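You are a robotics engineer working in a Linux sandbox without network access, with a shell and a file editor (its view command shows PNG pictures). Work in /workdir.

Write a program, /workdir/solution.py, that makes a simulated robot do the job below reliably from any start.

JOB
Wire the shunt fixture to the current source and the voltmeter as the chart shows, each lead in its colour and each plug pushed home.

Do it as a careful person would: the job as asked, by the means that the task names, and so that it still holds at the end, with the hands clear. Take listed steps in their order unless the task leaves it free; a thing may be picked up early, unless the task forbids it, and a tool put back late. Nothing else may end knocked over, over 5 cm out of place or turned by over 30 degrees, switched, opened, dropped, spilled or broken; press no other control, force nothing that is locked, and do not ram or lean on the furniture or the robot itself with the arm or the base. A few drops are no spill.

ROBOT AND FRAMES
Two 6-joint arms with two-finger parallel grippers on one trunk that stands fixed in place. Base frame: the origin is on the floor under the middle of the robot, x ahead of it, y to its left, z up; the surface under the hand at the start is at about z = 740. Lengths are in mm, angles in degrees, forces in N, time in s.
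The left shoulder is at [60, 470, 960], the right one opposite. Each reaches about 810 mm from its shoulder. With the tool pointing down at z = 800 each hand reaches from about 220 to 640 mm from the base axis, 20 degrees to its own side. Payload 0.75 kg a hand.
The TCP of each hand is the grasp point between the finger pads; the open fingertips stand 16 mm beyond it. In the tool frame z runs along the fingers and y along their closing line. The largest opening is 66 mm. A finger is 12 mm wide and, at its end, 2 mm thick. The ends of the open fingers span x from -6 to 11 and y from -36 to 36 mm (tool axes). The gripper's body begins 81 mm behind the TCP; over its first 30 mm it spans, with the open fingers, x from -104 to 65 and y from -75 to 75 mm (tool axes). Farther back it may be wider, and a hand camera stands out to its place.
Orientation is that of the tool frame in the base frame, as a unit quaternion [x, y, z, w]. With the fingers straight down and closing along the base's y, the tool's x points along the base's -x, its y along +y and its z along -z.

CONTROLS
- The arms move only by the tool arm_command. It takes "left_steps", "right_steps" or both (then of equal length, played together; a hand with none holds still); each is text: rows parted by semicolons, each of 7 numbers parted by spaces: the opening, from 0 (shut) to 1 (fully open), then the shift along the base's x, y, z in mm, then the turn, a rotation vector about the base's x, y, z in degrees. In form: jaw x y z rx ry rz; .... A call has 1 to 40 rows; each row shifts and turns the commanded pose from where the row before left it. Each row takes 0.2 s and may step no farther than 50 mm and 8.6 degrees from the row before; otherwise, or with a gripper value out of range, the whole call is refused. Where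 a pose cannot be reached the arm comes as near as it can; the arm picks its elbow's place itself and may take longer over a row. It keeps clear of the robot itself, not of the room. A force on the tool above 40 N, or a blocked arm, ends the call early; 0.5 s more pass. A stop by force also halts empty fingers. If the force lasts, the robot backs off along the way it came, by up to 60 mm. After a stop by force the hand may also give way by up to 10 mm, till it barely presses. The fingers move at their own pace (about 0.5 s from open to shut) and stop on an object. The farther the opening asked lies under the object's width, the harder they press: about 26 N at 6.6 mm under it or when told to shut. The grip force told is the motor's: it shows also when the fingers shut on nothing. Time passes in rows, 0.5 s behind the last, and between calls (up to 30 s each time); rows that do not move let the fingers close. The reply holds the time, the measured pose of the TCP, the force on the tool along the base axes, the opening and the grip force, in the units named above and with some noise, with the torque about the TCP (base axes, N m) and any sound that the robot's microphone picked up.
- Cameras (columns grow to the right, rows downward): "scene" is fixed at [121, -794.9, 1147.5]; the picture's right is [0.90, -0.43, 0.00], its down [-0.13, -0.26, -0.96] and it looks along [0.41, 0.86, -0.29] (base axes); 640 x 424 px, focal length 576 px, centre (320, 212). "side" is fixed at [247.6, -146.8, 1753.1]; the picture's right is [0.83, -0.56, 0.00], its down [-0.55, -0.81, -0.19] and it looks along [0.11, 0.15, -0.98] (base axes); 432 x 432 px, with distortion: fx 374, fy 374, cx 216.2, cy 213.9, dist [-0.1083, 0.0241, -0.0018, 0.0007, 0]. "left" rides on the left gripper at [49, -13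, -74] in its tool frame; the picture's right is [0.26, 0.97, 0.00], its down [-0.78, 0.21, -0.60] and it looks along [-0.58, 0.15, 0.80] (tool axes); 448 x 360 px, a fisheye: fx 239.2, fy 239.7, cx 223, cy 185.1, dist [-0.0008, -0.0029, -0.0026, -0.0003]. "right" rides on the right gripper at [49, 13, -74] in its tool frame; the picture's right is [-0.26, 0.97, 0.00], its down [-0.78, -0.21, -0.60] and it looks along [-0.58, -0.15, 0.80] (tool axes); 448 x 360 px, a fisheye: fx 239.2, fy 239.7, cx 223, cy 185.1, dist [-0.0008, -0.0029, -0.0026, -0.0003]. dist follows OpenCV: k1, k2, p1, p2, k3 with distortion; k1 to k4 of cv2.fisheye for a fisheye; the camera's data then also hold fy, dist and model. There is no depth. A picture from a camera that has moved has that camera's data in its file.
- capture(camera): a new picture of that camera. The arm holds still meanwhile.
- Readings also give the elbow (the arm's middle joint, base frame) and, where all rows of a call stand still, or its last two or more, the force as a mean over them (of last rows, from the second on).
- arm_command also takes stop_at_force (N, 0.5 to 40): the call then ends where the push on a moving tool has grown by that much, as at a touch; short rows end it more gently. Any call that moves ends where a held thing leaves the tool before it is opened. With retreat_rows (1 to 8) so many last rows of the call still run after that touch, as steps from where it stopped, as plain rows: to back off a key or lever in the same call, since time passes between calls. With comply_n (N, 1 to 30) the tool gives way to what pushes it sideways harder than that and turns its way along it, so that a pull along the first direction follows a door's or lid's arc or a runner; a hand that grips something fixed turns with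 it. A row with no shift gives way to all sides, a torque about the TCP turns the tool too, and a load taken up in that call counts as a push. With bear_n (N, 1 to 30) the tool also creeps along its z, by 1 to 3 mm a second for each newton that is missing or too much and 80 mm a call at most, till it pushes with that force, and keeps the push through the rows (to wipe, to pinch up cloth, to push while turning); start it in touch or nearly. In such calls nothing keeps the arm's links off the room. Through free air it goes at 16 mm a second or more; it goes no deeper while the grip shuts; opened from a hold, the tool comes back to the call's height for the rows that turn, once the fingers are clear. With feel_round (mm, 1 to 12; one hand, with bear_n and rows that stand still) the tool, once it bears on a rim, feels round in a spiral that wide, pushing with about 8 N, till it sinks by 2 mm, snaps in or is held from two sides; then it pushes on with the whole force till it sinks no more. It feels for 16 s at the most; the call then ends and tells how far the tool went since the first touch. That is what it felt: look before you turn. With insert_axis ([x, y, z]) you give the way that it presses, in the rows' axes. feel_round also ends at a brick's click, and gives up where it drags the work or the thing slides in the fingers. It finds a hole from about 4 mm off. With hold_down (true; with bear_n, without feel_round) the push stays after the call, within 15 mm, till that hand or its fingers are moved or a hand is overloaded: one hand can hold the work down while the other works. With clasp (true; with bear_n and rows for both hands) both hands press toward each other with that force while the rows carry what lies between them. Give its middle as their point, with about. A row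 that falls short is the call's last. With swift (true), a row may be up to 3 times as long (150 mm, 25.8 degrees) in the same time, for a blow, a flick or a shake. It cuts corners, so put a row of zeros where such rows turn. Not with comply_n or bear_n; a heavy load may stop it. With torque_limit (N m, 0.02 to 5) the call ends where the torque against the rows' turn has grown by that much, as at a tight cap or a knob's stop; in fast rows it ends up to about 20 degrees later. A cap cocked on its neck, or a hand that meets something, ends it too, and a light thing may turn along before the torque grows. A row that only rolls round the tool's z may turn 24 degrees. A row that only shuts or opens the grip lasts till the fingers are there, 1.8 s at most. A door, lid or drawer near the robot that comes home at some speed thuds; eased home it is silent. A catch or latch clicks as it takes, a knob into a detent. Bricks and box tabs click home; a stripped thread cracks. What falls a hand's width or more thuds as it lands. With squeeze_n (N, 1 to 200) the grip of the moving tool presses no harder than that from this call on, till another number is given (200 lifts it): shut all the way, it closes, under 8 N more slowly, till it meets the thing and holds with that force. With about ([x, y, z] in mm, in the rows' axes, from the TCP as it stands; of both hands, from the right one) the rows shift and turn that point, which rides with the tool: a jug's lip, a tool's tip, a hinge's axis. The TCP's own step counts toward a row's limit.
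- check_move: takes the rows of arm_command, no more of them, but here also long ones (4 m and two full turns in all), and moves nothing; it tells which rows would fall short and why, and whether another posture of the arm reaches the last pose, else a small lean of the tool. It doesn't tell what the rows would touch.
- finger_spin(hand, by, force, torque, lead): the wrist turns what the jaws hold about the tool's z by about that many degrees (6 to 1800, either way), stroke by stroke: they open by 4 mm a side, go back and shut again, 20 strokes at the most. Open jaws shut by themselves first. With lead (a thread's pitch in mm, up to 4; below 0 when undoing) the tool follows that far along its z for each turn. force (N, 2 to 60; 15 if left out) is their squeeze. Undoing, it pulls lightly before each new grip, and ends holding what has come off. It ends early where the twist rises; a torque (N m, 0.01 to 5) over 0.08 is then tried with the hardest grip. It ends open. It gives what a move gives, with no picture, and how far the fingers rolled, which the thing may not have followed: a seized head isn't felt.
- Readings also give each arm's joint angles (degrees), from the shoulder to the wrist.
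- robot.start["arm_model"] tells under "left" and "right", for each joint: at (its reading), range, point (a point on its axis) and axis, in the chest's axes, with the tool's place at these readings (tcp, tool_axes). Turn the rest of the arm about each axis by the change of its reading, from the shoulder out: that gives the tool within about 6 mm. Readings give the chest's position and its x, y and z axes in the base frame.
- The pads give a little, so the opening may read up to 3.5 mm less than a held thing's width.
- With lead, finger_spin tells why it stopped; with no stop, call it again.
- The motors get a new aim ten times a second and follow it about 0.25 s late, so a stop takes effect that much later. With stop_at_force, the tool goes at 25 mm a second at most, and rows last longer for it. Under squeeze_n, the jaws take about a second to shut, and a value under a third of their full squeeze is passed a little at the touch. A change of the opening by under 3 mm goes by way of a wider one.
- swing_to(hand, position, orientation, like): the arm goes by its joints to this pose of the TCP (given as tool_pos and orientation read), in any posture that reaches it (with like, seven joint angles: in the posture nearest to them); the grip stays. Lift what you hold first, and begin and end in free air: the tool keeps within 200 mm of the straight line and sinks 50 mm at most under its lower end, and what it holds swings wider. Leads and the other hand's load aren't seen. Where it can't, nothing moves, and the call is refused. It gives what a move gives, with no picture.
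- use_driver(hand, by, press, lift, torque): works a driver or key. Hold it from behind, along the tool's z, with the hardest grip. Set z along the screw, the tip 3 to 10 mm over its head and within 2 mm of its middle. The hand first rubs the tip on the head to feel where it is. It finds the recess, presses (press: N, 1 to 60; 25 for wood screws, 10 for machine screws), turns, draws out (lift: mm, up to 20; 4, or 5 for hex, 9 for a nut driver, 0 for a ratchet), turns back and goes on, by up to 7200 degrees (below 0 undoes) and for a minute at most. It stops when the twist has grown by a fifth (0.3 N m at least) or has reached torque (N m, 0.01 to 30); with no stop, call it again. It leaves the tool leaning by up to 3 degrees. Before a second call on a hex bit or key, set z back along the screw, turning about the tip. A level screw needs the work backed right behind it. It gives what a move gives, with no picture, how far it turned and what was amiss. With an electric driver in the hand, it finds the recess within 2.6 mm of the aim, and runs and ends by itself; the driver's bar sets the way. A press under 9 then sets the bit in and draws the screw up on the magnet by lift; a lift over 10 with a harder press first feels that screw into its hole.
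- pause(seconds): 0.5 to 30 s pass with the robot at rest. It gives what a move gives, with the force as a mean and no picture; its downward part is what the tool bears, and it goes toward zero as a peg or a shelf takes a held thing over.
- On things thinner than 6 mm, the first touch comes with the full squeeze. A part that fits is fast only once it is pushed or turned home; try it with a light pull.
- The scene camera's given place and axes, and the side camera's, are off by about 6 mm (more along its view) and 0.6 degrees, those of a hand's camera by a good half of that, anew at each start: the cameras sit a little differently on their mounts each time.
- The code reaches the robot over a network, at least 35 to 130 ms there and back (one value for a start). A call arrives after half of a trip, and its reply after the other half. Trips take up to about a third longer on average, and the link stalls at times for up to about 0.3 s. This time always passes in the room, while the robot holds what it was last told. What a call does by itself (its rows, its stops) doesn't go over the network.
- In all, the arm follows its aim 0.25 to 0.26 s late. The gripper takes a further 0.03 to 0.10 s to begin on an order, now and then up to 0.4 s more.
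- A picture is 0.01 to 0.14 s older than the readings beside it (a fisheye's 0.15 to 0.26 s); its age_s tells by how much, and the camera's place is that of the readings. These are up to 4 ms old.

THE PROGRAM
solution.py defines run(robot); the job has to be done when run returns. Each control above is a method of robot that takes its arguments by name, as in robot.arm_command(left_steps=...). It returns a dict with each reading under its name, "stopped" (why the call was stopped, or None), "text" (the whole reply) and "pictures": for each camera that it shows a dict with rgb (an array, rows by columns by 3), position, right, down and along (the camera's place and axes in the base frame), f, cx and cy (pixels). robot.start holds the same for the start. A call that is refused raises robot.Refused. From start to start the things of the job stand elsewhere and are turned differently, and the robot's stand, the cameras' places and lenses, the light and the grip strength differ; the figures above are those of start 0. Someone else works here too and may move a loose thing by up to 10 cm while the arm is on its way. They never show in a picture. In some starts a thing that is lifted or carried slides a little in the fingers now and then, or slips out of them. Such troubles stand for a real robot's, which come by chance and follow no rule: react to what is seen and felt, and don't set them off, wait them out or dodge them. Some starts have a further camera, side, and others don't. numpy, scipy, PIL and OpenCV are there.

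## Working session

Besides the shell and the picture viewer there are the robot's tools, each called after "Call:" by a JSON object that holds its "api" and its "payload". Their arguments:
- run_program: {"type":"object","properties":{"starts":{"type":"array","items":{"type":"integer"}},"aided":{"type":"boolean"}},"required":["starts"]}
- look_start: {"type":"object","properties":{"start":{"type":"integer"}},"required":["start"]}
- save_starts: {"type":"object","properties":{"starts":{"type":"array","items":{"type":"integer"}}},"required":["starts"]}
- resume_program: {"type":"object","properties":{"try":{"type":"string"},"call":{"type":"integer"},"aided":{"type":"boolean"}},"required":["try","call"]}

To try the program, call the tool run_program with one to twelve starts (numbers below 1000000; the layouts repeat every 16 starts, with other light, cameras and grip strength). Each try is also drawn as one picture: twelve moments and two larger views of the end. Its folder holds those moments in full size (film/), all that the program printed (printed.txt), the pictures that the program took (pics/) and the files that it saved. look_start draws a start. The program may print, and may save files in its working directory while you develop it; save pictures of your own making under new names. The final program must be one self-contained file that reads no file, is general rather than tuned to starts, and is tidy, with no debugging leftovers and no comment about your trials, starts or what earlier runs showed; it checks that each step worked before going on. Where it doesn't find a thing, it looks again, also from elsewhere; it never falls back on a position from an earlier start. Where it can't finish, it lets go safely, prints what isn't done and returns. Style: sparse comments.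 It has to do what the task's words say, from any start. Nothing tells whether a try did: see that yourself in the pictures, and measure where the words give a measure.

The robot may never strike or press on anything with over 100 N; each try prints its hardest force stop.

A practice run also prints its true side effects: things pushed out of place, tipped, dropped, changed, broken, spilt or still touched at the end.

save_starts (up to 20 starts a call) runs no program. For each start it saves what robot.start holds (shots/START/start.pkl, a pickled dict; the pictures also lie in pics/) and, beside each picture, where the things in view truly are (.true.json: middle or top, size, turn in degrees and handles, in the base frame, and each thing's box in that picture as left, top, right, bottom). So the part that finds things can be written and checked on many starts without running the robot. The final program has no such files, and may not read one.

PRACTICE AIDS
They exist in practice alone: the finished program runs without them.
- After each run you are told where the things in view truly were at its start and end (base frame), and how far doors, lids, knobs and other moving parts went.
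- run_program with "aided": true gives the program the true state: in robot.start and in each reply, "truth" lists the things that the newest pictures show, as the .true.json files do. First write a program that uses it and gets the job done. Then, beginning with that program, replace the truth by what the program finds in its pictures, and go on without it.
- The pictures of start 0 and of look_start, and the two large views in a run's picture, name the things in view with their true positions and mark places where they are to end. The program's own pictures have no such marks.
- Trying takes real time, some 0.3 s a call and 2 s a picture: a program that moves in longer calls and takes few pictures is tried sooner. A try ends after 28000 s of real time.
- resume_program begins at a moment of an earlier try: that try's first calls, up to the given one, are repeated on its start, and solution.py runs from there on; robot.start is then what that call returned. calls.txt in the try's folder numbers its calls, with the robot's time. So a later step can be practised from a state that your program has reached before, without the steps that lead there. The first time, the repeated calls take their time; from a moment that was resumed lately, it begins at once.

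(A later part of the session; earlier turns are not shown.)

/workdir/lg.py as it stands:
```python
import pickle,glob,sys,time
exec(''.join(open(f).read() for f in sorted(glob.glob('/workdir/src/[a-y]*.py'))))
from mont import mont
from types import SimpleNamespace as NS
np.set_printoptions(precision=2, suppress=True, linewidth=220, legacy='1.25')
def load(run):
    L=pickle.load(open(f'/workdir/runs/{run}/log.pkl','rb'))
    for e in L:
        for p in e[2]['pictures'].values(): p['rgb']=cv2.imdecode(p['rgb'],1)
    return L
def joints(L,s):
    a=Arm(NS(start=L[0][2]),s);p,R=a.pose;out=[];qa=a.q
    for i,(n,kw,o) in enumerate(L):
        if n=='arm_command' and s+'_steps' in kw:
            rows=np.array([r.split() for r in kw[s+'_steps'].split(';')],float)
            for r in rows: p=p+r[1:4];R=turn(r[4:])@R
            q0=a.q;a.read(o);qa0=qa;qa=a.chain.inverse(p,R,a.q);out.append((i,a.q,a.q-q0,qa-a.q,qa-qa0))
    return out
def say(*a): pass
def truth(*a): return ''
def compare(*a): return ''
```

```bash
cd /workdir && sed -n 1,330p src/e_job.py
```

```text
LEAN = tool_axes(18)
GRASP = np.array([4., 0, -11.8, 0, 0])
HAND = np.vstack(finger_solids(26, 1) + finger_solids(26, -1)
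                 + [lattice(np.linspace(-104, 65, 22), np.linspace(-75, 75, 16), [-81])])
FINGERTIPS = np.vstack([lattice(np.linspace(-1.2 - .36 * d, 8.4 + .2 * d, 4), np.linspace(-1, 1, 9) * (13.4 + .42 * d),
                                [FINGER_END - d]) for d in range(0, 55, 6)])
LYING, CARRIED = TABLE + RADIUS, TABLE + 62
BODY_GAP, LEAD_GAP = (9, 13), (1.2, 13)
# Rolls of the hand to try, as the slack that the arm must keep and the largest roll.
TABLE_ROLLS, SOCKET_ROLLS, LAST_ROLLS = ((24, 6), (14, 12)), ((24, 10), (14, 22)), ((8, 26),)
# Stages of a push: the depth that the pin is aimed at, and the force that is added.
PUSH = ((4, 1), (8, 4.5), (12, 7.5), (14, 9.5), (14, 11), (14, 12.5), (14, 14), (14, 16))


def hand_pose(centre, yaw, roll, held):
    """The tool's pose that puts a plug level at centre; held is the plug's x as seen from the upright hand."""
    R = turn(UP * yaw) @ turn([roll, 0, 0]) @ turn([0, held[4], 0]) @ turn(UP * -held[3])
    return centre - R @ held[:3], R @ LEAN


def table_grasp(roll, across=0., opening=22.):
    """The grasp of a place on the table that just sets the lower fingertip down."""
    lower = opening / 2 + 2.4 - np.sign(roll) * across
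    return np.array([0, across, GRASP[2] - lower * abs(np.sin(np.radians(roll))), 0, 0])


def behind(plug, distance):
    return plug - distance * np.r_[heading(plug[3]), 0, 0]


def cable_between(a, b):
    """Roughly where the cable between two plugs runs, as seen from above."""
    t = np.linspace(0, 1, 60)[:, None]
    weights = [1, 3, 3, 1] * t ** np.arange(4) * (1 - t) ** np.arange(4)[::-1]
    for bow in range(60, 330, 5):
        path = weights @ np.array([behind(a, NECK), behind(a, bow), behind(b, bow), behind(b, NECK)])[:, :2]
        if np.linalg.norm(np.diff(path, axis=0), axis=1).sum() > CABLE_LENGTH:
            break
    return path


class Bench:
    def __init__(self, robot):
        self.arms = [Arm(robot, side) for side in ('left', 'right')]
        self.boxes = instruments()
        self.box_of = {name: box for box in self.boxes for name in box.sockets}
        self.wired, self.snapped, self.checked, self.bad_grasps, self.maps = set(), set(), set(), [], []
        self.attempts, self.reseats = collections.Counter(), collections.Counter()
        self.arm, self.socket, self.held, self.outline, self.prepared = self.arms[0], None, None, 0., False

    # Getting about

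    def use(self, arm):
        """Park the other arm."""
        if self.arm is not arm:
            self.park(self.arm)
            self.arm = arm

    @staticmethod
    def rise(arm, height):
        p, R = arm.pose
        if p[2] < height - 5:
            arm.move(np.r_[p[:2], height], R)

    @property
    def front(self):
        """The x of the nearest corner of any instrument."""
        return min(box.solid()[:, 0].min() for box in self.boxes) if self.prepared else 460.

    def travel(self, arm, p, R, height):
        """Go across the bench at a height, and never sideways close along the instruments."""
        self.rise(arm, height)
        (at, axes), limit = arm.pose, self.front - (26 if self.held is None else TIP + self.held[0] + 18)
        if abs(p[1] - at[1]) > 20:
            if at[0] > limit + 3:
                arm.step(np.r_[limit, at[1:]], axes)
            if p[0] > limit + 3:
                arm.step(np.r_[limit, p[1:]], R)
        arm.move(p, R)

    def park(self, arm):
        self.rise(arm, TABLE + 90)
        arm.opening = OPEN
        self.travel(arm, np.array([300, 280 * arm.sign, TABLE + 210]), tool_axes(), TABLE + 90)

    def view(self, arm, p, R):
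        self.use(arm)
        self.rise(arm, TABLE + 75)
        arm.opening = OPEN
        self.travel(arm, np.array(p, float), R, TABLE + 75)
        return arm.look()

    def overview(self, x, y):
        arm = self.arm if abs(y) < 70 else self.arms[int(y < 0)]
        return self.view(arm, [x, y, TABLE + 187], tool_axes(20))

    def fits(self, arm, p, R, slack=14):
        return not any(box.holds(p + HAND @ R.T, 4) for box in self.boxes) and arm.chain.reaches(p, R, slack)

    def roll_for(self, arm, centre, yaw, held, choices):
        """The least roll that brings a plug there within the arm's reach, or None."""
        for slack, limit in choices:
            for roll in sorted(np.arange(-limit, limit + 1, 2.), key=abs):
                if abs(yaw) < 140 and self.fits(arm, *hand_pose(centre, yaw, roll, held), slack):
                    return roll
        return None

    def roll_on_table(self, arm, place):
        return self.roll_for(arm, np.r_[place[:2], LYING], place[3], table_grasp(0), TABLE_ROLLS)

    def roll_at_socket(self, arm, name, held=GRASP, choices=SOCKET_ROLLS + LAST_ROLLS):
        return self.roll_for(arm, self.home(name), self.box_of[name].yaw, held, choices)

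    def stance(self, arm, plug):
        """How far behind a lying plug's middle the arm reaches down, and with what roll; or None."""
        for back in (GRASP[0], 8, 21, 35, 50, 65):
            roll = self.roll_on_table(arm, behind(plug, back))
            if roll is not None:
                return back, roll
        return None

    def from_plugs(self, points, names):
        """Places of points as seen from the plugs in these sockets, x counted from just behind their necks."""
        places = [(points - self.home(name)) @ self.box_of[name].axes + [NECK + 8, 0, 0] for name in names]
        return np.reshape(places, (-1, 3)).T

    def blocked(self, p, R, names):
        x, y, z = self.from_plugs(p + FINGERTIPS @ R.T, names)
        return np.any((x > 0) & (np.hypot(y, z) < RADIUS + 1))

    def overhang(self, plug, names):
        """How far a lying plug reaches in under the plugs in these sockets."""
        x, y, _ = self.from_plugs(plug[:3] + np.outer([-BODY, 0, BODY, TIP], heading(plug[3])), names)
        return x[np.abs(y) < 15].max(initial=0)

    def home(self, name):
        box = self.box_of[name]
        return box.socket(name) - SEATED * box.axes[:, 0]

    # Finding the instruments and the leads

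    def prepare(self):
        """Calibrate each hand's camera on its fingers, then the arms on the instruments' fronts."""
        for arm in self.arms:
            self.park(arm)
        for arm in self.arms:
            nominal = arm.mount
            for x, y, pitch in ((290, 60, -30), (300, 150, -22), (330, 0, -35), (290, 60, -15)):
                self.view(arm, [x, y * arm.sign, TABLE + 90], tool_axes(pitch))
                nominal.rgb = arm.mount.rgb
                arm.mount, quality = fit_mount(nominal, arm.gap)
                say('mount', arm.side, arm.mount.p - nominal.p, turn_of(arm.mount.R @ nominal.R.T), quality)  #D
                if quality > .85:
                    break
        sightings, missing = [], list(self.boxes)
        for y in (-150, 0, 150, 75, -75, 225, -225):
            camera = self.overview(320, y)
            seen, match, box = max(((*box.search(camera, (-7, 0, 7), (-6, 0, 6)), box) for box in missing),
                                   key=lambda fit: fit[1])
            say('find', box.title, y, match)  #D
            box.place(camera, seen)
            if match > .8 and all(np.linalg.norm(box.origin - other.origin) > 100 for _, _, other, _ in sightings):
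                sightings.append((self.arm, self.arm.q, box, seen))
                missing.remove(box)
            if not missing:
                break
        else:
            raise Setback('an instrument was not found')
        ordered = sorted(self.boxes, key=lambda box: box.origin[1])
        for arm in self.arms:
            for box in ordered[::-arm.sign][:2]:
                for back, across, height, yaw, roll in ((95, 35, 70, -10, 0), (120, -25, 85, 10, -10)):
                    p = box.origin + box.axes @ [-back, across * arm.sign, height]
                    R = tool_axes(28, box.yaw + yaw * arm.sign, roll * arm.sign)
                    if not self.fits(arm, p, R):
                        continue
                    camera = self.view(arm, p, R)
                    seen, match = box.align(box.relative(camera), 15, 6)
                    if match < .85:
                        seen, match = box.search(camera, box.yaw + np.array([-7, 0, 7]), (-6, 0, 6))
                    say('sighting', box.title, match, seen.p - box.relative(camera).p)  #D
                    if match > .85:
                        sightings.append((arm, arm.q, box, box.align(seen, 30, 10, blurs=[.7])[0]))
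                        misfit = calibrate(self.arms, self.boxes, sightings)
        self.prepared = True
        say('calibrated', misfit, [arm.offset for arm in self.arms], [(box.origin, box.yaw) for box in self.boxes])  #D

    def wired_plugs(self):
        return [solid for name in self.wired for solid in plug_solids(self.home(name), self.box_of[name].axes[:, 0], 12)]

    def sight(self, box, camera):
        """Bring a box's place up to date; give the camera's pose in its frame, or None if it isn't made out."""
        def align():
            return box.align(box.relative(camera.without(self.wired_plugs())), 3, .8, slide=8)

        before, (seen, match) = (box.origin, box.yaw), align()
        first = match  #D
        if match < .8:
            box.place(camera, box.search(camera, box.yaw + np.arange(-21, 22, 7), [0])[0])
            seen, match = max((seen, match), align(), key=lambda fit: fit[1])
        box.place(camera, seen)
        say('sight', box.title, round(first, 2), round(match, 2), box.origin - before[0], round(box.yaw - before[1], 1))  #D
        if match > .72 and np.linalg.norm(box.origin - before[0]) < (130 if match > .78 else 15):
            return camera.at(seen.p, seen.R)
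        box.origin, box.yaw = before
        return None

    def tabletop(self, camera):
        return camera.without([box.solid() for box in self.boxes] + self.wired_plugs())

    def survey(self):
        """Top views of the table from before each instrument and then, as long as more are asked for, from elsewhere."""
        cameras = []
        for box in sorted(self.boxes, key=lambda box: -self.arm.sign * box.origin[1]):
            for x, aside in ((320, 0), (285, 25), (320, -50)):
                cameras.append(self.overview(x, box.origin[1] + aside))
                if self.sight(box, cameras[-1]):
                    break
        yield cameras
        yield [self.overview(270, y) for y in (110, -110)]
        yield [self.view(self.arms[int(y < 0)], [x - 140, y, TABLE + 90], tool_axes(35))
               for x, y, _ in sorted((box.origin for box in self.boxes), key=lambda origin: origin[1])]
        yield [self.overview(330, y) for y in (260, -260)]

    def loose_plugs(self):
        """The plugs still on the table, by the socket that each is to go to."""
        wanted = {colour: [name for name in names if name not in self.wired] for colour, names in CHART.items()}
        found, self.maps = {colour: [] for colour in CHART}, []
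        for cameras in self.survey():
            sides = [box.origin[1] + k * (box.width / 2 + 40) for box in self.boxes for k in (-1, 1)]
            for camera in cameras:
                self.maps.append(TableMap(self.tabletop(camera), (380, 0), (160, 350)))
                for colour in filter(wanted.get, CHART):
                    found[colour] = distinct(found[colour] + [(x, quality - .3 * (not min(sides) < x[1] < max(sides)))
                                                              for x, quality in self.maps[-1].plugs(colour)])
            if all(sum(quality > .55 for _, quality in found[colour]) >= len(wanted[colour]) for colour in CHART):
                break
        say('loose', compare(found, wanted))  #D
        plugs = {}
        for colour, names in wanted.items():
            ends = sorted((x for x, quality in found[colour][:len(names)] if quality > .35), key=lambda x: x[1])
            if len(ends) == 1:
                names = [min(names, key=lambda name: abs(self.home(name)[1] - ends[0][1]))]
            plugs.update(zip(sorted(names, key=lambda name: self.home(name)[1]), ends))
        return plugs

    # Planning

    def choose(self, plugs):
        """The socket to wire next, the arm that picks its plug up and the arm that plugs it in.

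        The order is sought that least buries the plugs still to come under wired plugs and their cables.
        """
        def travel(name):
            return self.home(name)[1] - plugs[name][1]

        def end(name, wired):
            if name in wired:
                return np.r_[self.home(name), self.box_of[name].yaw, 0]
            pivot = 50 * np.tanh(travel(MATE[name]) / 80) if MATE[name] in wired - self.wired else 0
            return plugs[name] - [0, 0, 0, pivot, 0]

        def of_lead(name, wired):
            return wired & {name, MATE[name]}

        @functools.cache
        def hindrance(name, own, other, others):
            """How much the wired plug other, with its cable, is in the way of a plug."""
            plug = end(name, own)
            cost = 6. * self.blocked(*hand_pose(plug[:3], plug[3], 0, GRASP), [other]) + (self.overhang(plug, [other]) > 0)
            if MATE[other] in others or MATE[other] in plugs:
                path = cable_between(end(other, others), end(MATE[other], others))
                spread = 11 + .12 * np.linalg.norm(path[:, None] - path[[0, -1]], axis=-1).min(1)
                body = plug[:2] + np.outer([-14, 0, 14], heading(plug[3])[:2])
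                near = np.exp(-.5 * (np.linalg.norm(path - body[:, None], axis=-1) / spread) ** 2)
                cost += 5 * near.max(1).mean() / len(others)
            return cost

        @functools.cache
        def ways(name, own):
            options, mate = [], MATE[name]
            stances = {arm: self.stance(arm, end(name, own)) for arm in self.arms}
            rolls = {arm: self.roll_at_socket(arm, name) for arm in self.arms}
            cost = 0.
            if mate in plugs and mate not in own:
                crosses = 0 < (plugs[mate][1] - plugs[name][1]) / travel(name) < 1
                cost = 5 * np.exp(-(travel(name) / 60) ** 2) + 2 * crosses
            for picker, setter in itertools.product(self.arms, repeat=2):
                if stances[picker] and rolls[setter] is not None:
                    back, roll = stances[picker]
                    effort = min(back - GRASP[0], 17) / 3 + back / 50 + abs(roll) / 24 + (rolls[setter] / 15) ** 2
                    options.append((cost + effort, picker, setter))
            return options

        @functools.cache
        def plan(wired):
            options = []
            for name in sorted(plugs.keys() - wired):
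                own = of_lead(name, wired)
                cost = plan(wired | {name})[0] - 100 + sum(hindrance(name, own, other, of_lead(other, wired))
                                                           for other in wired - own)
                if wired == self.wired:
                    cost += 3 * max(self.attempts[name] - 1, 0)
                options += [(cost + effort + (picker is not setter) * (1 + .35 * len(wired)), name, picker, setter)
                            for effort, picker, setter in ways(name, own)]
            return min(options, key=lambda option: option[0], default=(0, None, None, None))

        _, name, picker, setter = plan(frozenset(self.wired))
        w, text = frozenset(self.wired), []  #D
        while plan(w)[1]:  #D
            c, n, a, b = plan(w); w = w | {n}; text.append('%s(%s%s %.1f)' % (n, a.side[0], b.side[0], c - plan(w)[0] + 100))  #D
        say('plan', *text)  #D
        if name is None:
            raise Setback('no plug is in sight and within reach')
        return name, picker, setter

    def free_spot(self, plug, name, picker, setter):
        """A free place on the table, in reach of both arms and of the lead, for a socket's plug that was at plug."""
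        table = self.maps[0]
        seen = np.sum([other.seen for other in self.maps], axis=0)
        taken = (np.sum([other.taken for other in self.maps], axis=0) + .3 * (seen == 0)) / np.maximum(seen, 1)
        s, r = table.around(plug)
        taken[(np.abs(s) < 35) & (np.abs(r) < 10)] = 0
        taken, spots = blur(taken.astype(np.float32), 4), []
        for x, y, yaw in lattice(np.arange(330, self.front - (72 if self.wired else 50), 8.), np.arange(-210, 211, 6.), [-15, 0, 15]):
            centre = np.array([x, y, LYING])
            if MATE[name] in self.wired and np.linalg.norm(centre - self.home(MATE[name])) > .75 * CABLE_LENGTH:
                continue
            give, take = (arm.chain.slack(*hand_pose(centre, yaw, roll * arm.sign, GRASP))
                          for arm, roll in ((picker, -8), (setter, 0)))
```

```bash
cd /workdir && sed -n 331,660p src/e_job.py
```

```text
            if give > 16 and take > 16:
                cells = centre - table.corner + lattice(np.arange(-24, 31, 6.), np.arange(-18, 19, 6.), [0]) @ turn(UP * -yaw)
                crowd = sample(taken, cells[:, 1::-1]).mean()
                spots.append((8 * crowd - min(take, 50) / 50 - x / 200 + abs(yaw) / 100 + abs(y - self.home(name)[1]) / 300, x, y, yaw))
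        for _, x, y, yaw in sorted(spots):
            spot = np.array([x, y, LYING, yaw, 0])
            if all(self.roll_on_table(arm, behind(spot, GRASP[0])) is not None for arm in (picker, setter)):
                return spot
        raise Setback('there is no place to lay the plug')

    # Handling a plug

    def hover(self, arm, plug, colour):
        """Look closely at a lying plug from above it; give its pose and the top view."""
        self.use(arm)
        arm.opening = 40
        for count in range(3):
            stance = self.stance(arm, plug)
            if not stance:
                raise Setback(f'the {colour} plug is out of reach')
            p, R = hand_pose(np.r_[behind(plug, stance[0])[:2], LYING + 52], plug[3], stance[1], table_grasp(0))
            if count == 0:
                self.travel(arm, p + 28 * UP, R, TABLE + 90)
            arm.move(p, R)
            table = TableMap(self.tabletop(arm.look()), plug[:2].round(), (90, 90))
            near = [(np.linalg.norm(x[:2] - plug[:2]) - 40 * quality, x) for x, quality in table.plugs(colour, [plug]) if quality > .42]
            say('hover', plug, stance, [np.r_[x, (np.linalg.norm(x[:2] - plug[:2]) - d) / 40].round(2).tolist() for d, x in near])  #D
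            if not near:
                raise Setback(f'the {colour} plug is not where it was')
            plug, before = min(near, key=lambda fit: fit[0])[1], plug
            if np.linalg.norm(plug[:2] - before[:2]) < 14 and heading(plug[3]) @ heading(before[3]) > .95:
                return plug, table
        raise Setback(f'the {colour} plug does not lie still')

    def best_grasp(self, arm, table, plug, colour):
        """Where to take a lying plug: by its body if that is free and in reach, or else by its neck or cable."""
        places = [(behind(plug, back), back, RADIUS, .012 * abs(back - GRASP[0])) for back in (4, 0, 8, -4)]
        for i, place in enumerate(table.trace(plug, colour)[:12]):
            paint = sample(table.paint[colour], (place[None, :3] - table.corner)[:, 1::-1])[0]
            places.append((place, 21 + 5 * i, CABLE_RADIUS if i > 1 else NECK_RADII[i], 1.4 + .03 * i + 3 * (1 - paint)))
        options = []
        for place, back, radius, cost in places:
            crowd, left, right = table.clearance(place, colour, radius)
            cost += crowd + sum(1.5 * np.exp(-((place[:2] - bad) ** 2).sum() / 50) for bad in self.bad_grasps)
            options.append((cost, place, back, left, right))
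        for cost, place, back, left, right in sorted(options, key=lambda option: option[0]):
            roll = self.roll_on_table(arm, place)
            if roll is not None and cost < 4.5:
                held = table_grasp(roll, (right - left) / 2, left + right)
                p, R = hand_pose(np.r_[place[:2], LYING], place[3], roll, held)
                if not self.blocked(p, R, self.wired):
                    say('grasp', 'cost %.2f' % cost, 'back', back, 'roll', roll, 'room %.1f %.1f' % (left, right))  #D
                    return place, p, R, left + right, np.r_[back, 0, held[2], 0, 0]
        raise Setback(f'the fingers cannot get at the {colour} plug')

    @staticmethod
    def grasp(arm, p, R, opening, widths):
        """Come down with the fingers shut, so that they part the cables overhead; then open them and take hold."""
        arm.grip(1)
        for height in (42, 28, 17):
            arm.step(p + R @ LEAN.T @ [-height / 2, 0, height], R)
        say('over', arm.pose[0] - p - R @ LEAN.T @ [-8.5, 0, 17])  #D
        arm.grip(opening)
        arm.press(p - .7 * UP, R)
        high = arm.pose[0][2] - p[2]
        if high > 1.5:
            arm.press(p - (.7 + min(high, 4)) * UP, R)
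        high = arm.pose[0][2] - p[2]
        say('down', arm.pose[0] - p, arm.gap)  #D
        arm.ease_off()
        if high > 3.5:
            raise Setback('something lies in the way of the fingers')
        arm.grip(0)
        say('grip', arm.pose[0] - p, arm.gap)  #D
        if not widths[0] < arm.gap < widths[1]:
            raise Setback('the fingers did not close on the lead alone')

    def pick(self, arm, plug, colour):
        """Lift a plug; tell whether it is held by its body."""
        plug, table = self.hover(arm, plug, colour)
        place, p, R, opening, held = self.best_grasp(arm, table, plug, colour)
        by_body = held[0] < BODY
        self.bad_grasps.append(place[:2])
        self.grasp(arm, p, R, opening, BODY_GAP if by_body else LEAD_GAP)
        self.bad_grasps.pop()
        self.held = held
        draw = np.zeros(5)
        if table.crossed(plug, colour, RADIUS, 6 - held[0], TIP + 2) > .5 > table.crossed(place, colour, RADIUS, -45, -7):
            draw = behind(place, min(TIP + held[0], 60)) - place
        draw[0] -= self.overhang(plug + draw, self.wired)
        p = p + draw[:3] + UP
        if draw.any() and self.fits(arm, p, R, 8) and not self.blocked(p, R, self.wired):
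            say('slide out', draw[:2])  #D
            arm.press(p, R)
        self.rise(arm, CARRIED - held[2])
        if arm.gap < LEAD_GAP[0]:
            raise Setback(f'the {colour} lead slipped out')
        return by_body

    def inspect(self, camera, colour, fresh):
        """Bring the plug's place between the fingers up to date."""
        arm = self.arm
        if not BODY_GAP[0] < arm.gap < BODY_GAP[1]:
            raise Setback(f'the {colour} plug slipped')
        finder = PlugFinder(camera.at(LEAN @ arm.mount.p, LEAN @ arm.mount.R), colour)
        expected = self.held * [1, 0, 1, 0, 1]
        held, quality = (expected, 0.) if fresh else finder.refine(self.held, expected, (1.5, .5, .7, 1.5, 2))
        say('held', held, round(quality, 2))  #D
        if fresh or quality < .75 * self.outline:
            changes = lattice(np.arange(-8, 8.1), [-.7, 0, .7], np.arange(-3, 3.1), [0], np.arange(-15, 15.1, 3))
            other, self.outline = finder.refine(finder.search(expected, changes), expected, (4, .5, 1.5, 1.5, 6))
            say('held fresh', other, round(self.outline, 2))  #D
            if self.outline > quality + .1:
                held, quality = other, self.outline
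        if quality > .3:
            self.held = held
        elif fresh or quality < .12:
            raise Setback(f'the {colour} plug cannot be made out in the hand')

    def plug_in_hand(self):
        p, R = self.arm.pose
        centre, axis = plug_pose(self.held)
        return p + R @ LEAN.T @ centre, R @ LEAN.T @ axis

    def pin_from(self, mouth, box):
        centre, axis = self.plug_in_hand()
        return (centre + TIP * axis - mouth) @ box.axes

    def let_go(self, opening):
        """Open the fingers and draw them up past the plug."""
        arm, self.held = self.arm, None
        arm.grip(opening)
        p, R = arm.pose
        arm.step(p + R @ LEAN.T @ [0, 0, 20], R)
        self.rise(arm, TABLE + 75)

    def lay(self, spot):
        arm = self.arm
        roll = self.roll_on_table(arm, behind(spot, self.held[0])) or 0.
        p, R = hand_pose(np.r_[behind(spot, self.held[0])[:2], LYING], spot[3], roll, table_grasp(roll, opening=14))
        self.travel(arm, p + (CARRIED - LYING) * UP, R, CARRIED - self.held[2])
        for height in (28, 12):
            arm.step(p + height * UP, R)
        arm.press(p, R)
        say('lay', spot, roll, arm.pose[0] - p, arm.gap)  #D
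        arm.ease_off()
        self.let_go(19)

    def approach(self, name):
        """Bring the pin just before its socket, by sight; give the socket's mouth and the roll, or None if it is off."""
        arm, box, colour = self.arm, self.box_of[name], COLOUR[name]
        mouth, roll = box.socket(name), None
        for count, (distance, height) in enumerate([(85, 15), (28, 0), (12, 0), (4, 0)]):
            if count < 2:
                roll = self.roll_at_socket(arm, name, self.held)
            if roll is None or abs(self.held[4]) > 14:
                raise Setback(f'the {colour} plug cannot be brought to {name} in this grasp')
            p, R = hand_pose(mouth - (TIP + distance) * box.axes[:, 0] + height * UP, box.yaw, roll, self.held)
            if count == 0:
                self.travel(arm, np.r_[p[:2], max(p[2], arm.pose[0][2])], R, p[2] - 15)
            elif arm.step(p, R) > 8 and count > 1:
                raise Setback(f'the {colour} lead is caught')
            camera = arm.look()
            self.inspect(camera, colour, fresh=count == 0)
            camera = camera.without(plug_solids(*self.plug_in_hand(), tail=40) + self.wired_plugs(), 3)
            expected = box.relative(camera.nudged(np.r_[box.socket(name) - mouth, 0, 0, 0]))
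            seen, match = box.align(expected, 3, .7, slide=3 * (count == 0))
            if match > .72:
                mouth = camera.p + camera.R @ seen.R.T @ ([0, box.sockets[name], SOCKET_HEIGHT] - seen.p)
            elif count < 2 and match < .55:
                raise Setback(f'socket {name} is not where it was')
            say('approach', distance, 'roll', roll, 'match %.2f' % match, 'miss', self.pin_from(mouth, box), 'mouth', mouth - box.socket(name), truth(name))  #D
        return (mouth, roll) if np.hypot(*self.pin_from(mouth, box)[1:]) < 2.5 else None

    def push(self, name, mouth, roll, stages):
        """Press the plug along the socket's axis, giving the soft joints the lead that the force takes up.

        Tell whether the pin went in.
        """
        arm, box = self.arm, self.box_of[name]
        inward, arm.heard = box.axes[:, 0], ''
        self.snapped.discard(name)
        for depth, force in stages:
            goal = arm.joints(*hand_pose(mouth + (depth - TIP) * inward, box.yaw, roll, self.held))
            jacobian = arm.chain.forward(goal)[2]
            play = np.clip(np.linalg.solve(jacobian, np.r_[inward, 0, 0, 0]) / .02, -1, 1) * arm.PLAY
            give = np.degrees(jacobian[:3].T @ inward) / 1000 / arm.STIFFNESS
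            arm.command(goal + play + give * force)
            reached = self.pin_from(mouth, box)[0]
            say('push', depth, force, self.pin_from(mouth, box), truth(name), arm.heard)  #D
            if 'snap' in arm.heard or reached > 18 or (depth > 4 and reached < 2):
                break
        arm.command(arm.q)
        if 'snap' in arm.heard:
            self.snapped.add(name)
        return reached > 2

    def plug_in(self, name):
        arm, box = self.arm, self.box_of[name]
        for _ in range(3):
            aimed = self.approach(name)
            if aimed and self.push(name, *aimed, PUSH[:-2]):
                break
            say('REDO')  #D
            p, R = arm.pose
            arm.move(p - 30 * box.axes[:, 0], R)
        else:
            raise Setback(f'the pin does not enter socket {name}')
        self.wired.add(name)
        self.reseats[name] = 0
        self.let_go(22)
        self.secure(name)

    def check(self, arm, name):
        """How far a plug stands out of its socket, or None if it is not to be seen there."""
        box = self.box_of[name]
        for aside in (0, 14, -14):
            centre = self.home(name) + box.axes @ [-12 - abs(aside), aside, 48]
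            roll = self.roll_for(arm, centre, box.yaw, GRASP, SOCKET_ROLLS + LAST_ROLLS)
            seen = roll is not None and self.sight(box, self.view(arm, *hand_pose(centre, box.yaw, roll, GRASP)))
            if seen:
                finder = PlugFinder(seen, COLOUR[name])
                home = np.array([-SEATED, box.sockets[name], SOCKET_HEIGHT, 0, 0])
                x = finder.search(home, lattice(np.arange(-12, 2.1, .5), [-.5, 0, .5], [0], [0], [0]))
                x, quality = finder.refine(x, home, (10, .4, .2, 1, .5))
                say('check', name, x - home, round(quality, 2), truth(name))  #D
                if quality > .3:
                    return home[0] - x[0]
        return None

    def secure(self, name):
        """Make sure that a socket holds its plug and that it is home."""
        box = self.box_of[name]
        rolls = {arm: self.roll_at_socket(arm, name) for arm in self.arms}
        strain = {arm: abs(roll) for arm, roll in rolls.items() if roll is not None}
        arm = self.arm if self.arm in strain else min(strain, key=strain.get, default=self.arm)
        while True:
            out = self.check(arm, name)
            if out is None:
                self.wired.discard(name)
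                raise Setback(f'there is no {COLOUR[name]} plug in socket {name}')
            sure = name in self.snapped or self.reseats[name] > 1
            if (sure and out < 2.3) or (self.reseats[name] and out < 1.2):
                return
            if self.reseats[name] > 4 or not strain:
                raise Setback(f'the plug in socket {name} does not go home')
            self.reseats[name] += 1
            say('RESEAT', name)  #D
            arm = min(strain, key=lambda other: strain[other] + 6 * (other is not arm))
            if arm is not self.arm:
                out = self.check(arm, name) or out
            self.use(arm)
            self.grasp(arm, *hand_pose(self.home(name) - out * box.axes[:, 0], box.yaw, rolls[arm], GRASP), 22, BODY_GAP)
            self.held, self.checked = GRASP, set()
            try:
                self.push(name, box.socket(name), rolls[arm], PUSH[2:])
            finally:
                self.let_go(22)

    def put_down(self, at_free_spot):
        arm = self.arm
        p, R = arm.pose
        arm.move(np.r_[min(p[0], self.front - 95), p[1:]], R)
        centre, axis = self.plug_in_hand()
        here = np.r_[centre, np.degrees(np.arctan2(axis[1], axis[0])), 0]
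        self.lay(self.free_spot(here, self.socket, arm, arm) if at_free_spot else here)

    def recover(self):
        """Lay down what is in the hand, then lift the hand and draw it back from the instruments."""
        arm = self.arm
        for at_free_spot in (True, False):
            if self.held is not None and arm.gap > LEAD_GAP[0]:
                with contextlib.suppress(Setback):
                    self.put_down(at_free_spot)
        with contextlib.suppress(Setback):
            if arm.opening < 40:
                self.let_go(max(arm.opening, 19))
        with contextlib.suppress(Setback):
            p, R = arm.pose
            arm.move(np.array([min(p[0], self.front - 70), p[1], max(p[2], TABLE + 100)]), R)

    def wire_next(self):
        plugs = self.loose_plugs()
        name, picker, setter = self.choose(plugs)
        plug, self.socket = plugs[name], name
        say('=====', name, plug, picker.side, setter.side)  #D
        self.attempts[name] += 1
        for _ in range(3):
            if self.pick(picker, plug, COLOUR[name]) and picker is setter:
                return self.plug_in(name)
            plug, picker = self.free_spot(plug, name, picker, setter), setter
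            self.lay(plug)
        raise Setback(f'the {COLOUR[name]} plug cannot be taken by its body')

    def check_all(self):
        """Go along the sockets until every plug is found home with none touched since."""
        while unchecked := self.wired - self.checked:
            name = min(unchecked, key=lambda name: self.home(name)[1])
            self.secure(name)
            self.checked.add(name)

    def work(self):
        """Wire and check everything; give the sockets that are not done."""
        for _ in range(26):
            try:
                if not self.prepared:
                    self.prepare()
                elif len(self.wired) < len(COLOUR):
                    self.checked.clear()
                    self.wire_next()
                else:
                    self.check_all()
                    say('DONE')  #D
                    break
            except Setback as setback:
                print('Trying again:', setback)
                say('SETBACK', setback)  #D
                self.recover()
        for arm in self.arms:
            with contextlib.suppress(Setback):
                self.park(arm)
        return [name for name in COLOUR if name not in (self.checked if len(self.wired) == len(COLOUR) else self.wired)]


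def run(robot):
    missing = Bench(robot).work()
    print('Not done: ' + ', '.join(f'the {COLOUR[name]} plug in {name}' for name in missing) if missing
          else 'All eight plugs are home.')
```

```bash
cd /workdir && cat sm.sh; bash sm.sh 012 | cut -c1-400; cat shm.py; cat rp.py
```

```text
for f in $(ls -d runs/$1_start* | sort -t t -k3 -n); do echo -n "${f#*start}: "; grep -E '=====|RESEAT|SETBACK|REDO|slide out| grasp .*back [2-9][0-9]|DONE|Traceback|heard.*(pop|thud)' $f/out.txt | awk '/=====/{printf "%s:%s(%s%s) ", $1,$3, substr($(NF-1),1,1), substr($NF,1,1);next} /grasp cost/{printf "[tug%s] ",$6;next} /heard/{printf "[%s %s] ",$1,$3;next} {printf "[%s %s] ",$1,$2}'; echo; done
9: 47:D(lr) 109:COM(lr) 171:MINUS(ll) 210:PLUS(ll) 250:A(rr) 290:C(ll) [304 SETBACK] 332:C(rr) [344 slide] 373:B(rr) 414:VOLTS(rr) [480 RESEAT] [532 DONE] 
12: 48:PLUS(ll) 86:B(rr) 125:VOLTS(rr) 167:COM(rr) [202 RESEAT] 239:D(lr) 302:C(ll) [tug36] 366:MINUS(ll) 405:A(rr) [459 DONE] 
14: 62:PLUS(rl) 125:COM(rr) 161:C(rr) 204:D(rr) 248:MINUS(ll) [280 RESEAT] 304:A(rr) [315 slide] 344:B(rr) 385:VOLTS(rr) [436 DONE] 
15: 47:B(rr) 87:VOLTS(rr) 126:COM(rr) 169:PLUS(ll) [180 slide] 206:A(rr) 246:C(rr) 287:D(lr) 351:MINUS(ll) [401 DONE] 
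20: 61:COM(rr) 99:PLUS(rl) [124 thud] 165:C(rr) [177 slide] 206:D(lr) 269:MINUS(ll) 308:A(rr) [319 slide] [330 REDO] [340 REDO] [347 SETBACK] 371:A(rr) [384 slide] 414:B(rr) 456:VOLTS(rr) [518 DONE] 
21: 46:PLUS(ll) 84:COM(lr) 151:C(ll) 191:A(ll) 232:D(lr) [262 SETBACK] 284:D(rr) [289 SETBACK] 312:B(rr) 355:MINUS(ll) 414:VOLTS(rr) 453:D(rr) [512 DONE] 
23: 46:PLUS(rl) 112:D(lr) 179:B(rr) 227:VOLTS(rr) 267:COM(rr) 320:C(ll) [tug41] [348 SETBACK] 358:A(rr) [369 SETBACK] 381:A(rr) [398 SETBACK] 420:C(rr) [424 SETBACK] 434:MINUS(ll) 472:C(rr) [475 SETBACK] 485:A(rr) [497 slide] [501 SETBACK] 522:C(rr) [529 SETBACK] 539:A(rr) [553 SETBACK] 565:C(rr) [570 SETBACK] 580:A(rr) [593 SETBACK] 614:C(rr) [618 SETBACK] 628:A(rr) [632 SETBACK] 641:C(rr) [647 S
24: 47:PLUS(ll) 85:B(rr) 124:VOLTS(rr) [156 RESEAT] 180:COM(rr) [193 slide] 240:A(rr) [tug21] [251 slide] 308:D(lr) 392:MINUS(ll) 430:C(ll) [tug66] [466 slide] [508 DONE] 
from lg import *
# shm.py RUN cols scale start:idx ...
ims=[];lab=[];C={}
for a in sys.argv[4:]:
    s,i=a.split(':');i=int(i)
    if s not in C: C={s:pickle.load(open(f'/workdir/runs/{sys.argv[1]}_start{s}/log.pkl','rb'))}
    L=C[s]
    while not L[i][2]['pictures'] or i==0: i+=1
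    ims.append(cv2.imdecode(list(L[i][2]['pictures'].values())[0]['rgb'],1)[::-1,::-1,::-1].copy());lab.append(f'{s}:{i}')
mont(ims,int(sys.argv[2]),'v/a.png',float(sys.argv[3]),lab)
"""replay a logged run through the current code up to a call (the code must make the same calls)"""
from lg import *
import re
def setup(run):
    L=load(run); out=open(f'/workdir/runs/{run}/out.txt').read()
    global say
    B=Bench(NS(start=L[0][2]))
    for arm in B.arms:
        m=re.findall(r'mount %s \[(.*?)\] \[(.*?)\]'%arm.side,out)[-1]
        arm.mount=arm.mount.nudged(np.array((m[0]+' '+m[1]).split(),float))
    l=[l for l in out.splitlines() if ' calibrated ' in l][0]
    arr=[np.array([float(v) for v in a.split(',')]) for a in re.findall(r'array\(\[(.*?)\]\)',l)]
    yaws=[float(v) for v in re.findall(r'\]\), (-?[\d.e-]+)\)',l)]
    for arm,o in zip(B.arms,arr[:2]): arm.offset=o
    for b,o,y in zip(B.boxes,arr[2:],yaws): b.origin,b.yaw=o,y
    return L,B,out
def cam(L,B,i):
    side=L[i][1]['camera'];arm=B.arms[side=='right']
    k=i-1
    while side+'_steps' not in L[k][1]: k-=1
    arm.read(L[k][2]);arm.robot=NS(capture=lambda camera:L[i][2]);B.arm=arm
    return arm.look()
def wired_at(out,i):
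    return {m[2] for m in re.finditer(r'^(\d+) check (\w+)',out,re.M) if int(m[1])<=i}
_B=None
def restore(d):
    global _B
    if _B is None: _B=Bench(NS(start=load('009_start0')[0][2]))
    c=Camera.__new__(Camera);c.__dict__=dict(d['cam']);c.rgb=cv2.imdecode(c.rgb,1).astype(np.float32)/255;c.clear=np.unpackbits(c.clear).reshape(c.rgb.shape[:2])>0
    for b,(o,y) in zip(_B.boxes,d['boxes']): b.origin,b.yaw=o,y
    _B.wired=d['wired']
    return _B,c
```

```bash
cd /workdir && ls; ls runs | tail -20; du -sh runs; df -h . | tail -1
```

```text
__pycache__
base.py
build.py
bx.py
cal.pkl
ctl.py
ds10.pkl
e1.py
e2.py
e3.py
e4.py
e5.py
e6.py
e7.py
ed.py
fing.py
fing2.py
fit1.py
g.pkl
geo.py
jan.py
kid.py
kin.py
lg.py
mk_ds.py
mont.py
ob3.pkl
obs.pkl
obs2.pkl
off.py
out.txt
pics
plot.py
plugfit.py
rp.py
runs
sheet.py
shm.py
shots
shw.py
sil.pkl
sm.sh
solution.py
src
src_v1
src_v2
src_v3
st.py
start0
t1.py
t10.py
t11.py
t12.py
t12.txt
t13.py
t14.py
t15.py
t16.py
t17.py
t18.py
t18.txt
t19.py
t2.py
t20.py
t20.txt
t21.py
t22.py
t23.py
t24.py
t25.py
t26.py
t27.py
t28.py
t29.py
t3.py
t30.py
t31.py
t32.py
t33.py
t34.py
t35.py
t36.py
t37.py
t38.py
t39.py
t4.py
t40.py
t41.py
t42.py
t5.py
t6.py
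t7.py
t8.py
t9.py
tmpl.py
tr.py
v
vis0.py
vs.pkl
vs2.pkl
vs3.pkl
vs4.pkl
010_start4
010_start5
010_start6
010_start7
011_start0
011_start10
011_start11
011_start13
011_start3
011_start6
011_start7
011_start8
012_start12
012_start14
012_start15
012_start20
012_start21
012_start23
012_start24
012_start9
1.8G	runs
/dev/vda        252G  4.3G   77G   6% /
```

```bash
cd /workdir && awk '$1>=305 && $1<=425' runs/012_start23/out.txt | grep -v -E ' sight |held' | cut -c1-260
```

```text
320 loose red(479,-164,-5 q0.84) red-extra(450,-158,160 q0.53 FALSE) blu(469,34,19 q0.66) blu-extra(437,29,-165 q0.40 FALSE) blu-extra(464,-171,-29 q0.35 FALSE) bla(349,61,79 q0.84) bla-extra(343,-313,177 q0.21 FALSE) bla-extra(505,-331,-13 q0.20 FALSE) bla-ex
320 plan C(ll 7.2) MINUS(ll 3.1) A(rr 13.2)
320 ===== C [468.83  34.42 745.53  19.4   -2.44] left left
325 hover [468.83  34.42 745.53  19.4   -2.44] (4.0, -2.0) [[469.92, 35.37, 745.9, 20.2, -0.64, 0.74]]
325 grasp cost 1.53 back 41 roll 0.0 room 7.4 7.4
329 over [-2.95  3.75 -3.96]
332 down [-1.04 -3.91  0.51] 15.0
334 grip [-0.93 -5.41  2.31] 2.7
340 lay [402.   -30.   745.93 -15.     0.  ] 0.0 [ 1.79 -1.73  1.55] 2.7
348 hover [402.   -30.   745.93 -15.     0.  ] (4.0, 0.0) []
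348 SETBACK the blue plug is not where it was
358 loose red(471,-168,-19 q0.92) red-extra(447,-156,144 q0.36 FALSE) blu(418,-46,-22 q0.84) blu-extra(418,-58,-25 q0.70 FALSE) blu-extra(416,-35,-17 q0.66 FALSE) blu-extra(391,-125,-38 q0.35 FALSE) bla(350,55,76 q0.79) bla-extra(341,31,-118 q0.37 FALSE) bla-e
358 plan A(rr 7.4) C(rr 2.5) MINUS(ll 4.7)
358 ===== A [ 470.53 -168.29  745.49  -19.03   -3.94] right right
361 hover [ 470.53 -168.29  745.49  -19.03   -3.94] (4.0, 0.0) [[471.18, -168.17, 746.07, -20.41, 1.0, 0.58]]
361 grasp cost 1.17 back 4 roll 0.0 room 11.4 11.4
365 over [-0.46  1.37  2.27]
368 down [3.78 0.55 3.55] 22.4
369 SETBACK something lies in the way of the fingers
381 loose red(465,-169,-25 q0.88) red MISSED[465.0, -173.0, 746.0] yaw -117.0 tilt 90 blu(420,-31,-25 q0.69 FALSE) blu-extra(421,-55,-35 q0.68 FALSE) blu-extra(422,-44,-32 q0.65) blu-extra(381,-117,151 q0.39 FALSE) bla(349,49,82 q0.83) bla-extra(337,-36,-96 q0
381 plan A(rr 7.3) C(rr 1.0) MINUS(ll 4.8)
381 ===== A [ 465.41 -169.49  745.43  -24.83   -4.26] right right
386 hover [ 465.41 -169.49  745.43  -24.83   -4.26] (4.0, 0.0) [[464.86, -169.42, 746.26, -26.66, -0.08, 0.94]]
386 grasp cost 0.89 back 8 roll 0.0 room 7.4 11.4
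390 over [ 0.3  -0.45  1.31]
392 down [-0.25  0.78  0.94] 19.3
394 grip [0.65 1.68 1.65] 10.9
398 approach 85 roll 18.0 match 0.97 miss [-79.36  -0.18  21.68] mouth [0.05 0.56 0.27] T [-28.   61.   -0.1] yaw 4 tilt 90 box [553.0, -10.0]
398 SETBACK the red plug cannot be brought to A in this grasp
404 lay [402.    12.   745.93   0.     0.  ] 0.0 [1.91 1.7  4.52] 10.9
420 loose red(416,8,25 q0.70) red-extra(415,20,-1 q0.65 FALSE) blu(432,-28,-55 q0.95) blu-extra(400,32,48 q0.43 FALSE) bla(422,156,52 q0.92) bla-extra(331,59,-139 q0.36 FALSE) bla-extra(342,-314,178 q0.20 FALSE) bla-extra(413,-321,-14 q0.12 FALSE) bla-extra(44
420 plan C(rr 2.3) A(rr 6.8) MINUS(ll 0.2)
420 ===== C [431.51 -28.33 747.15 -54.63   5.12] right right
424 hover [431.51 -28.33 747.15 -54.63   5.12] (4.0, 8.0) []
424 SETBACK the blue plug is not where it was
```

```bash
cd /workdir && python3 shm.py 012 3 1.0 23:308 23:321 23:352 23:359 23:382 23:421 23:473 23:486 23:523
```

```text
(no output)
```

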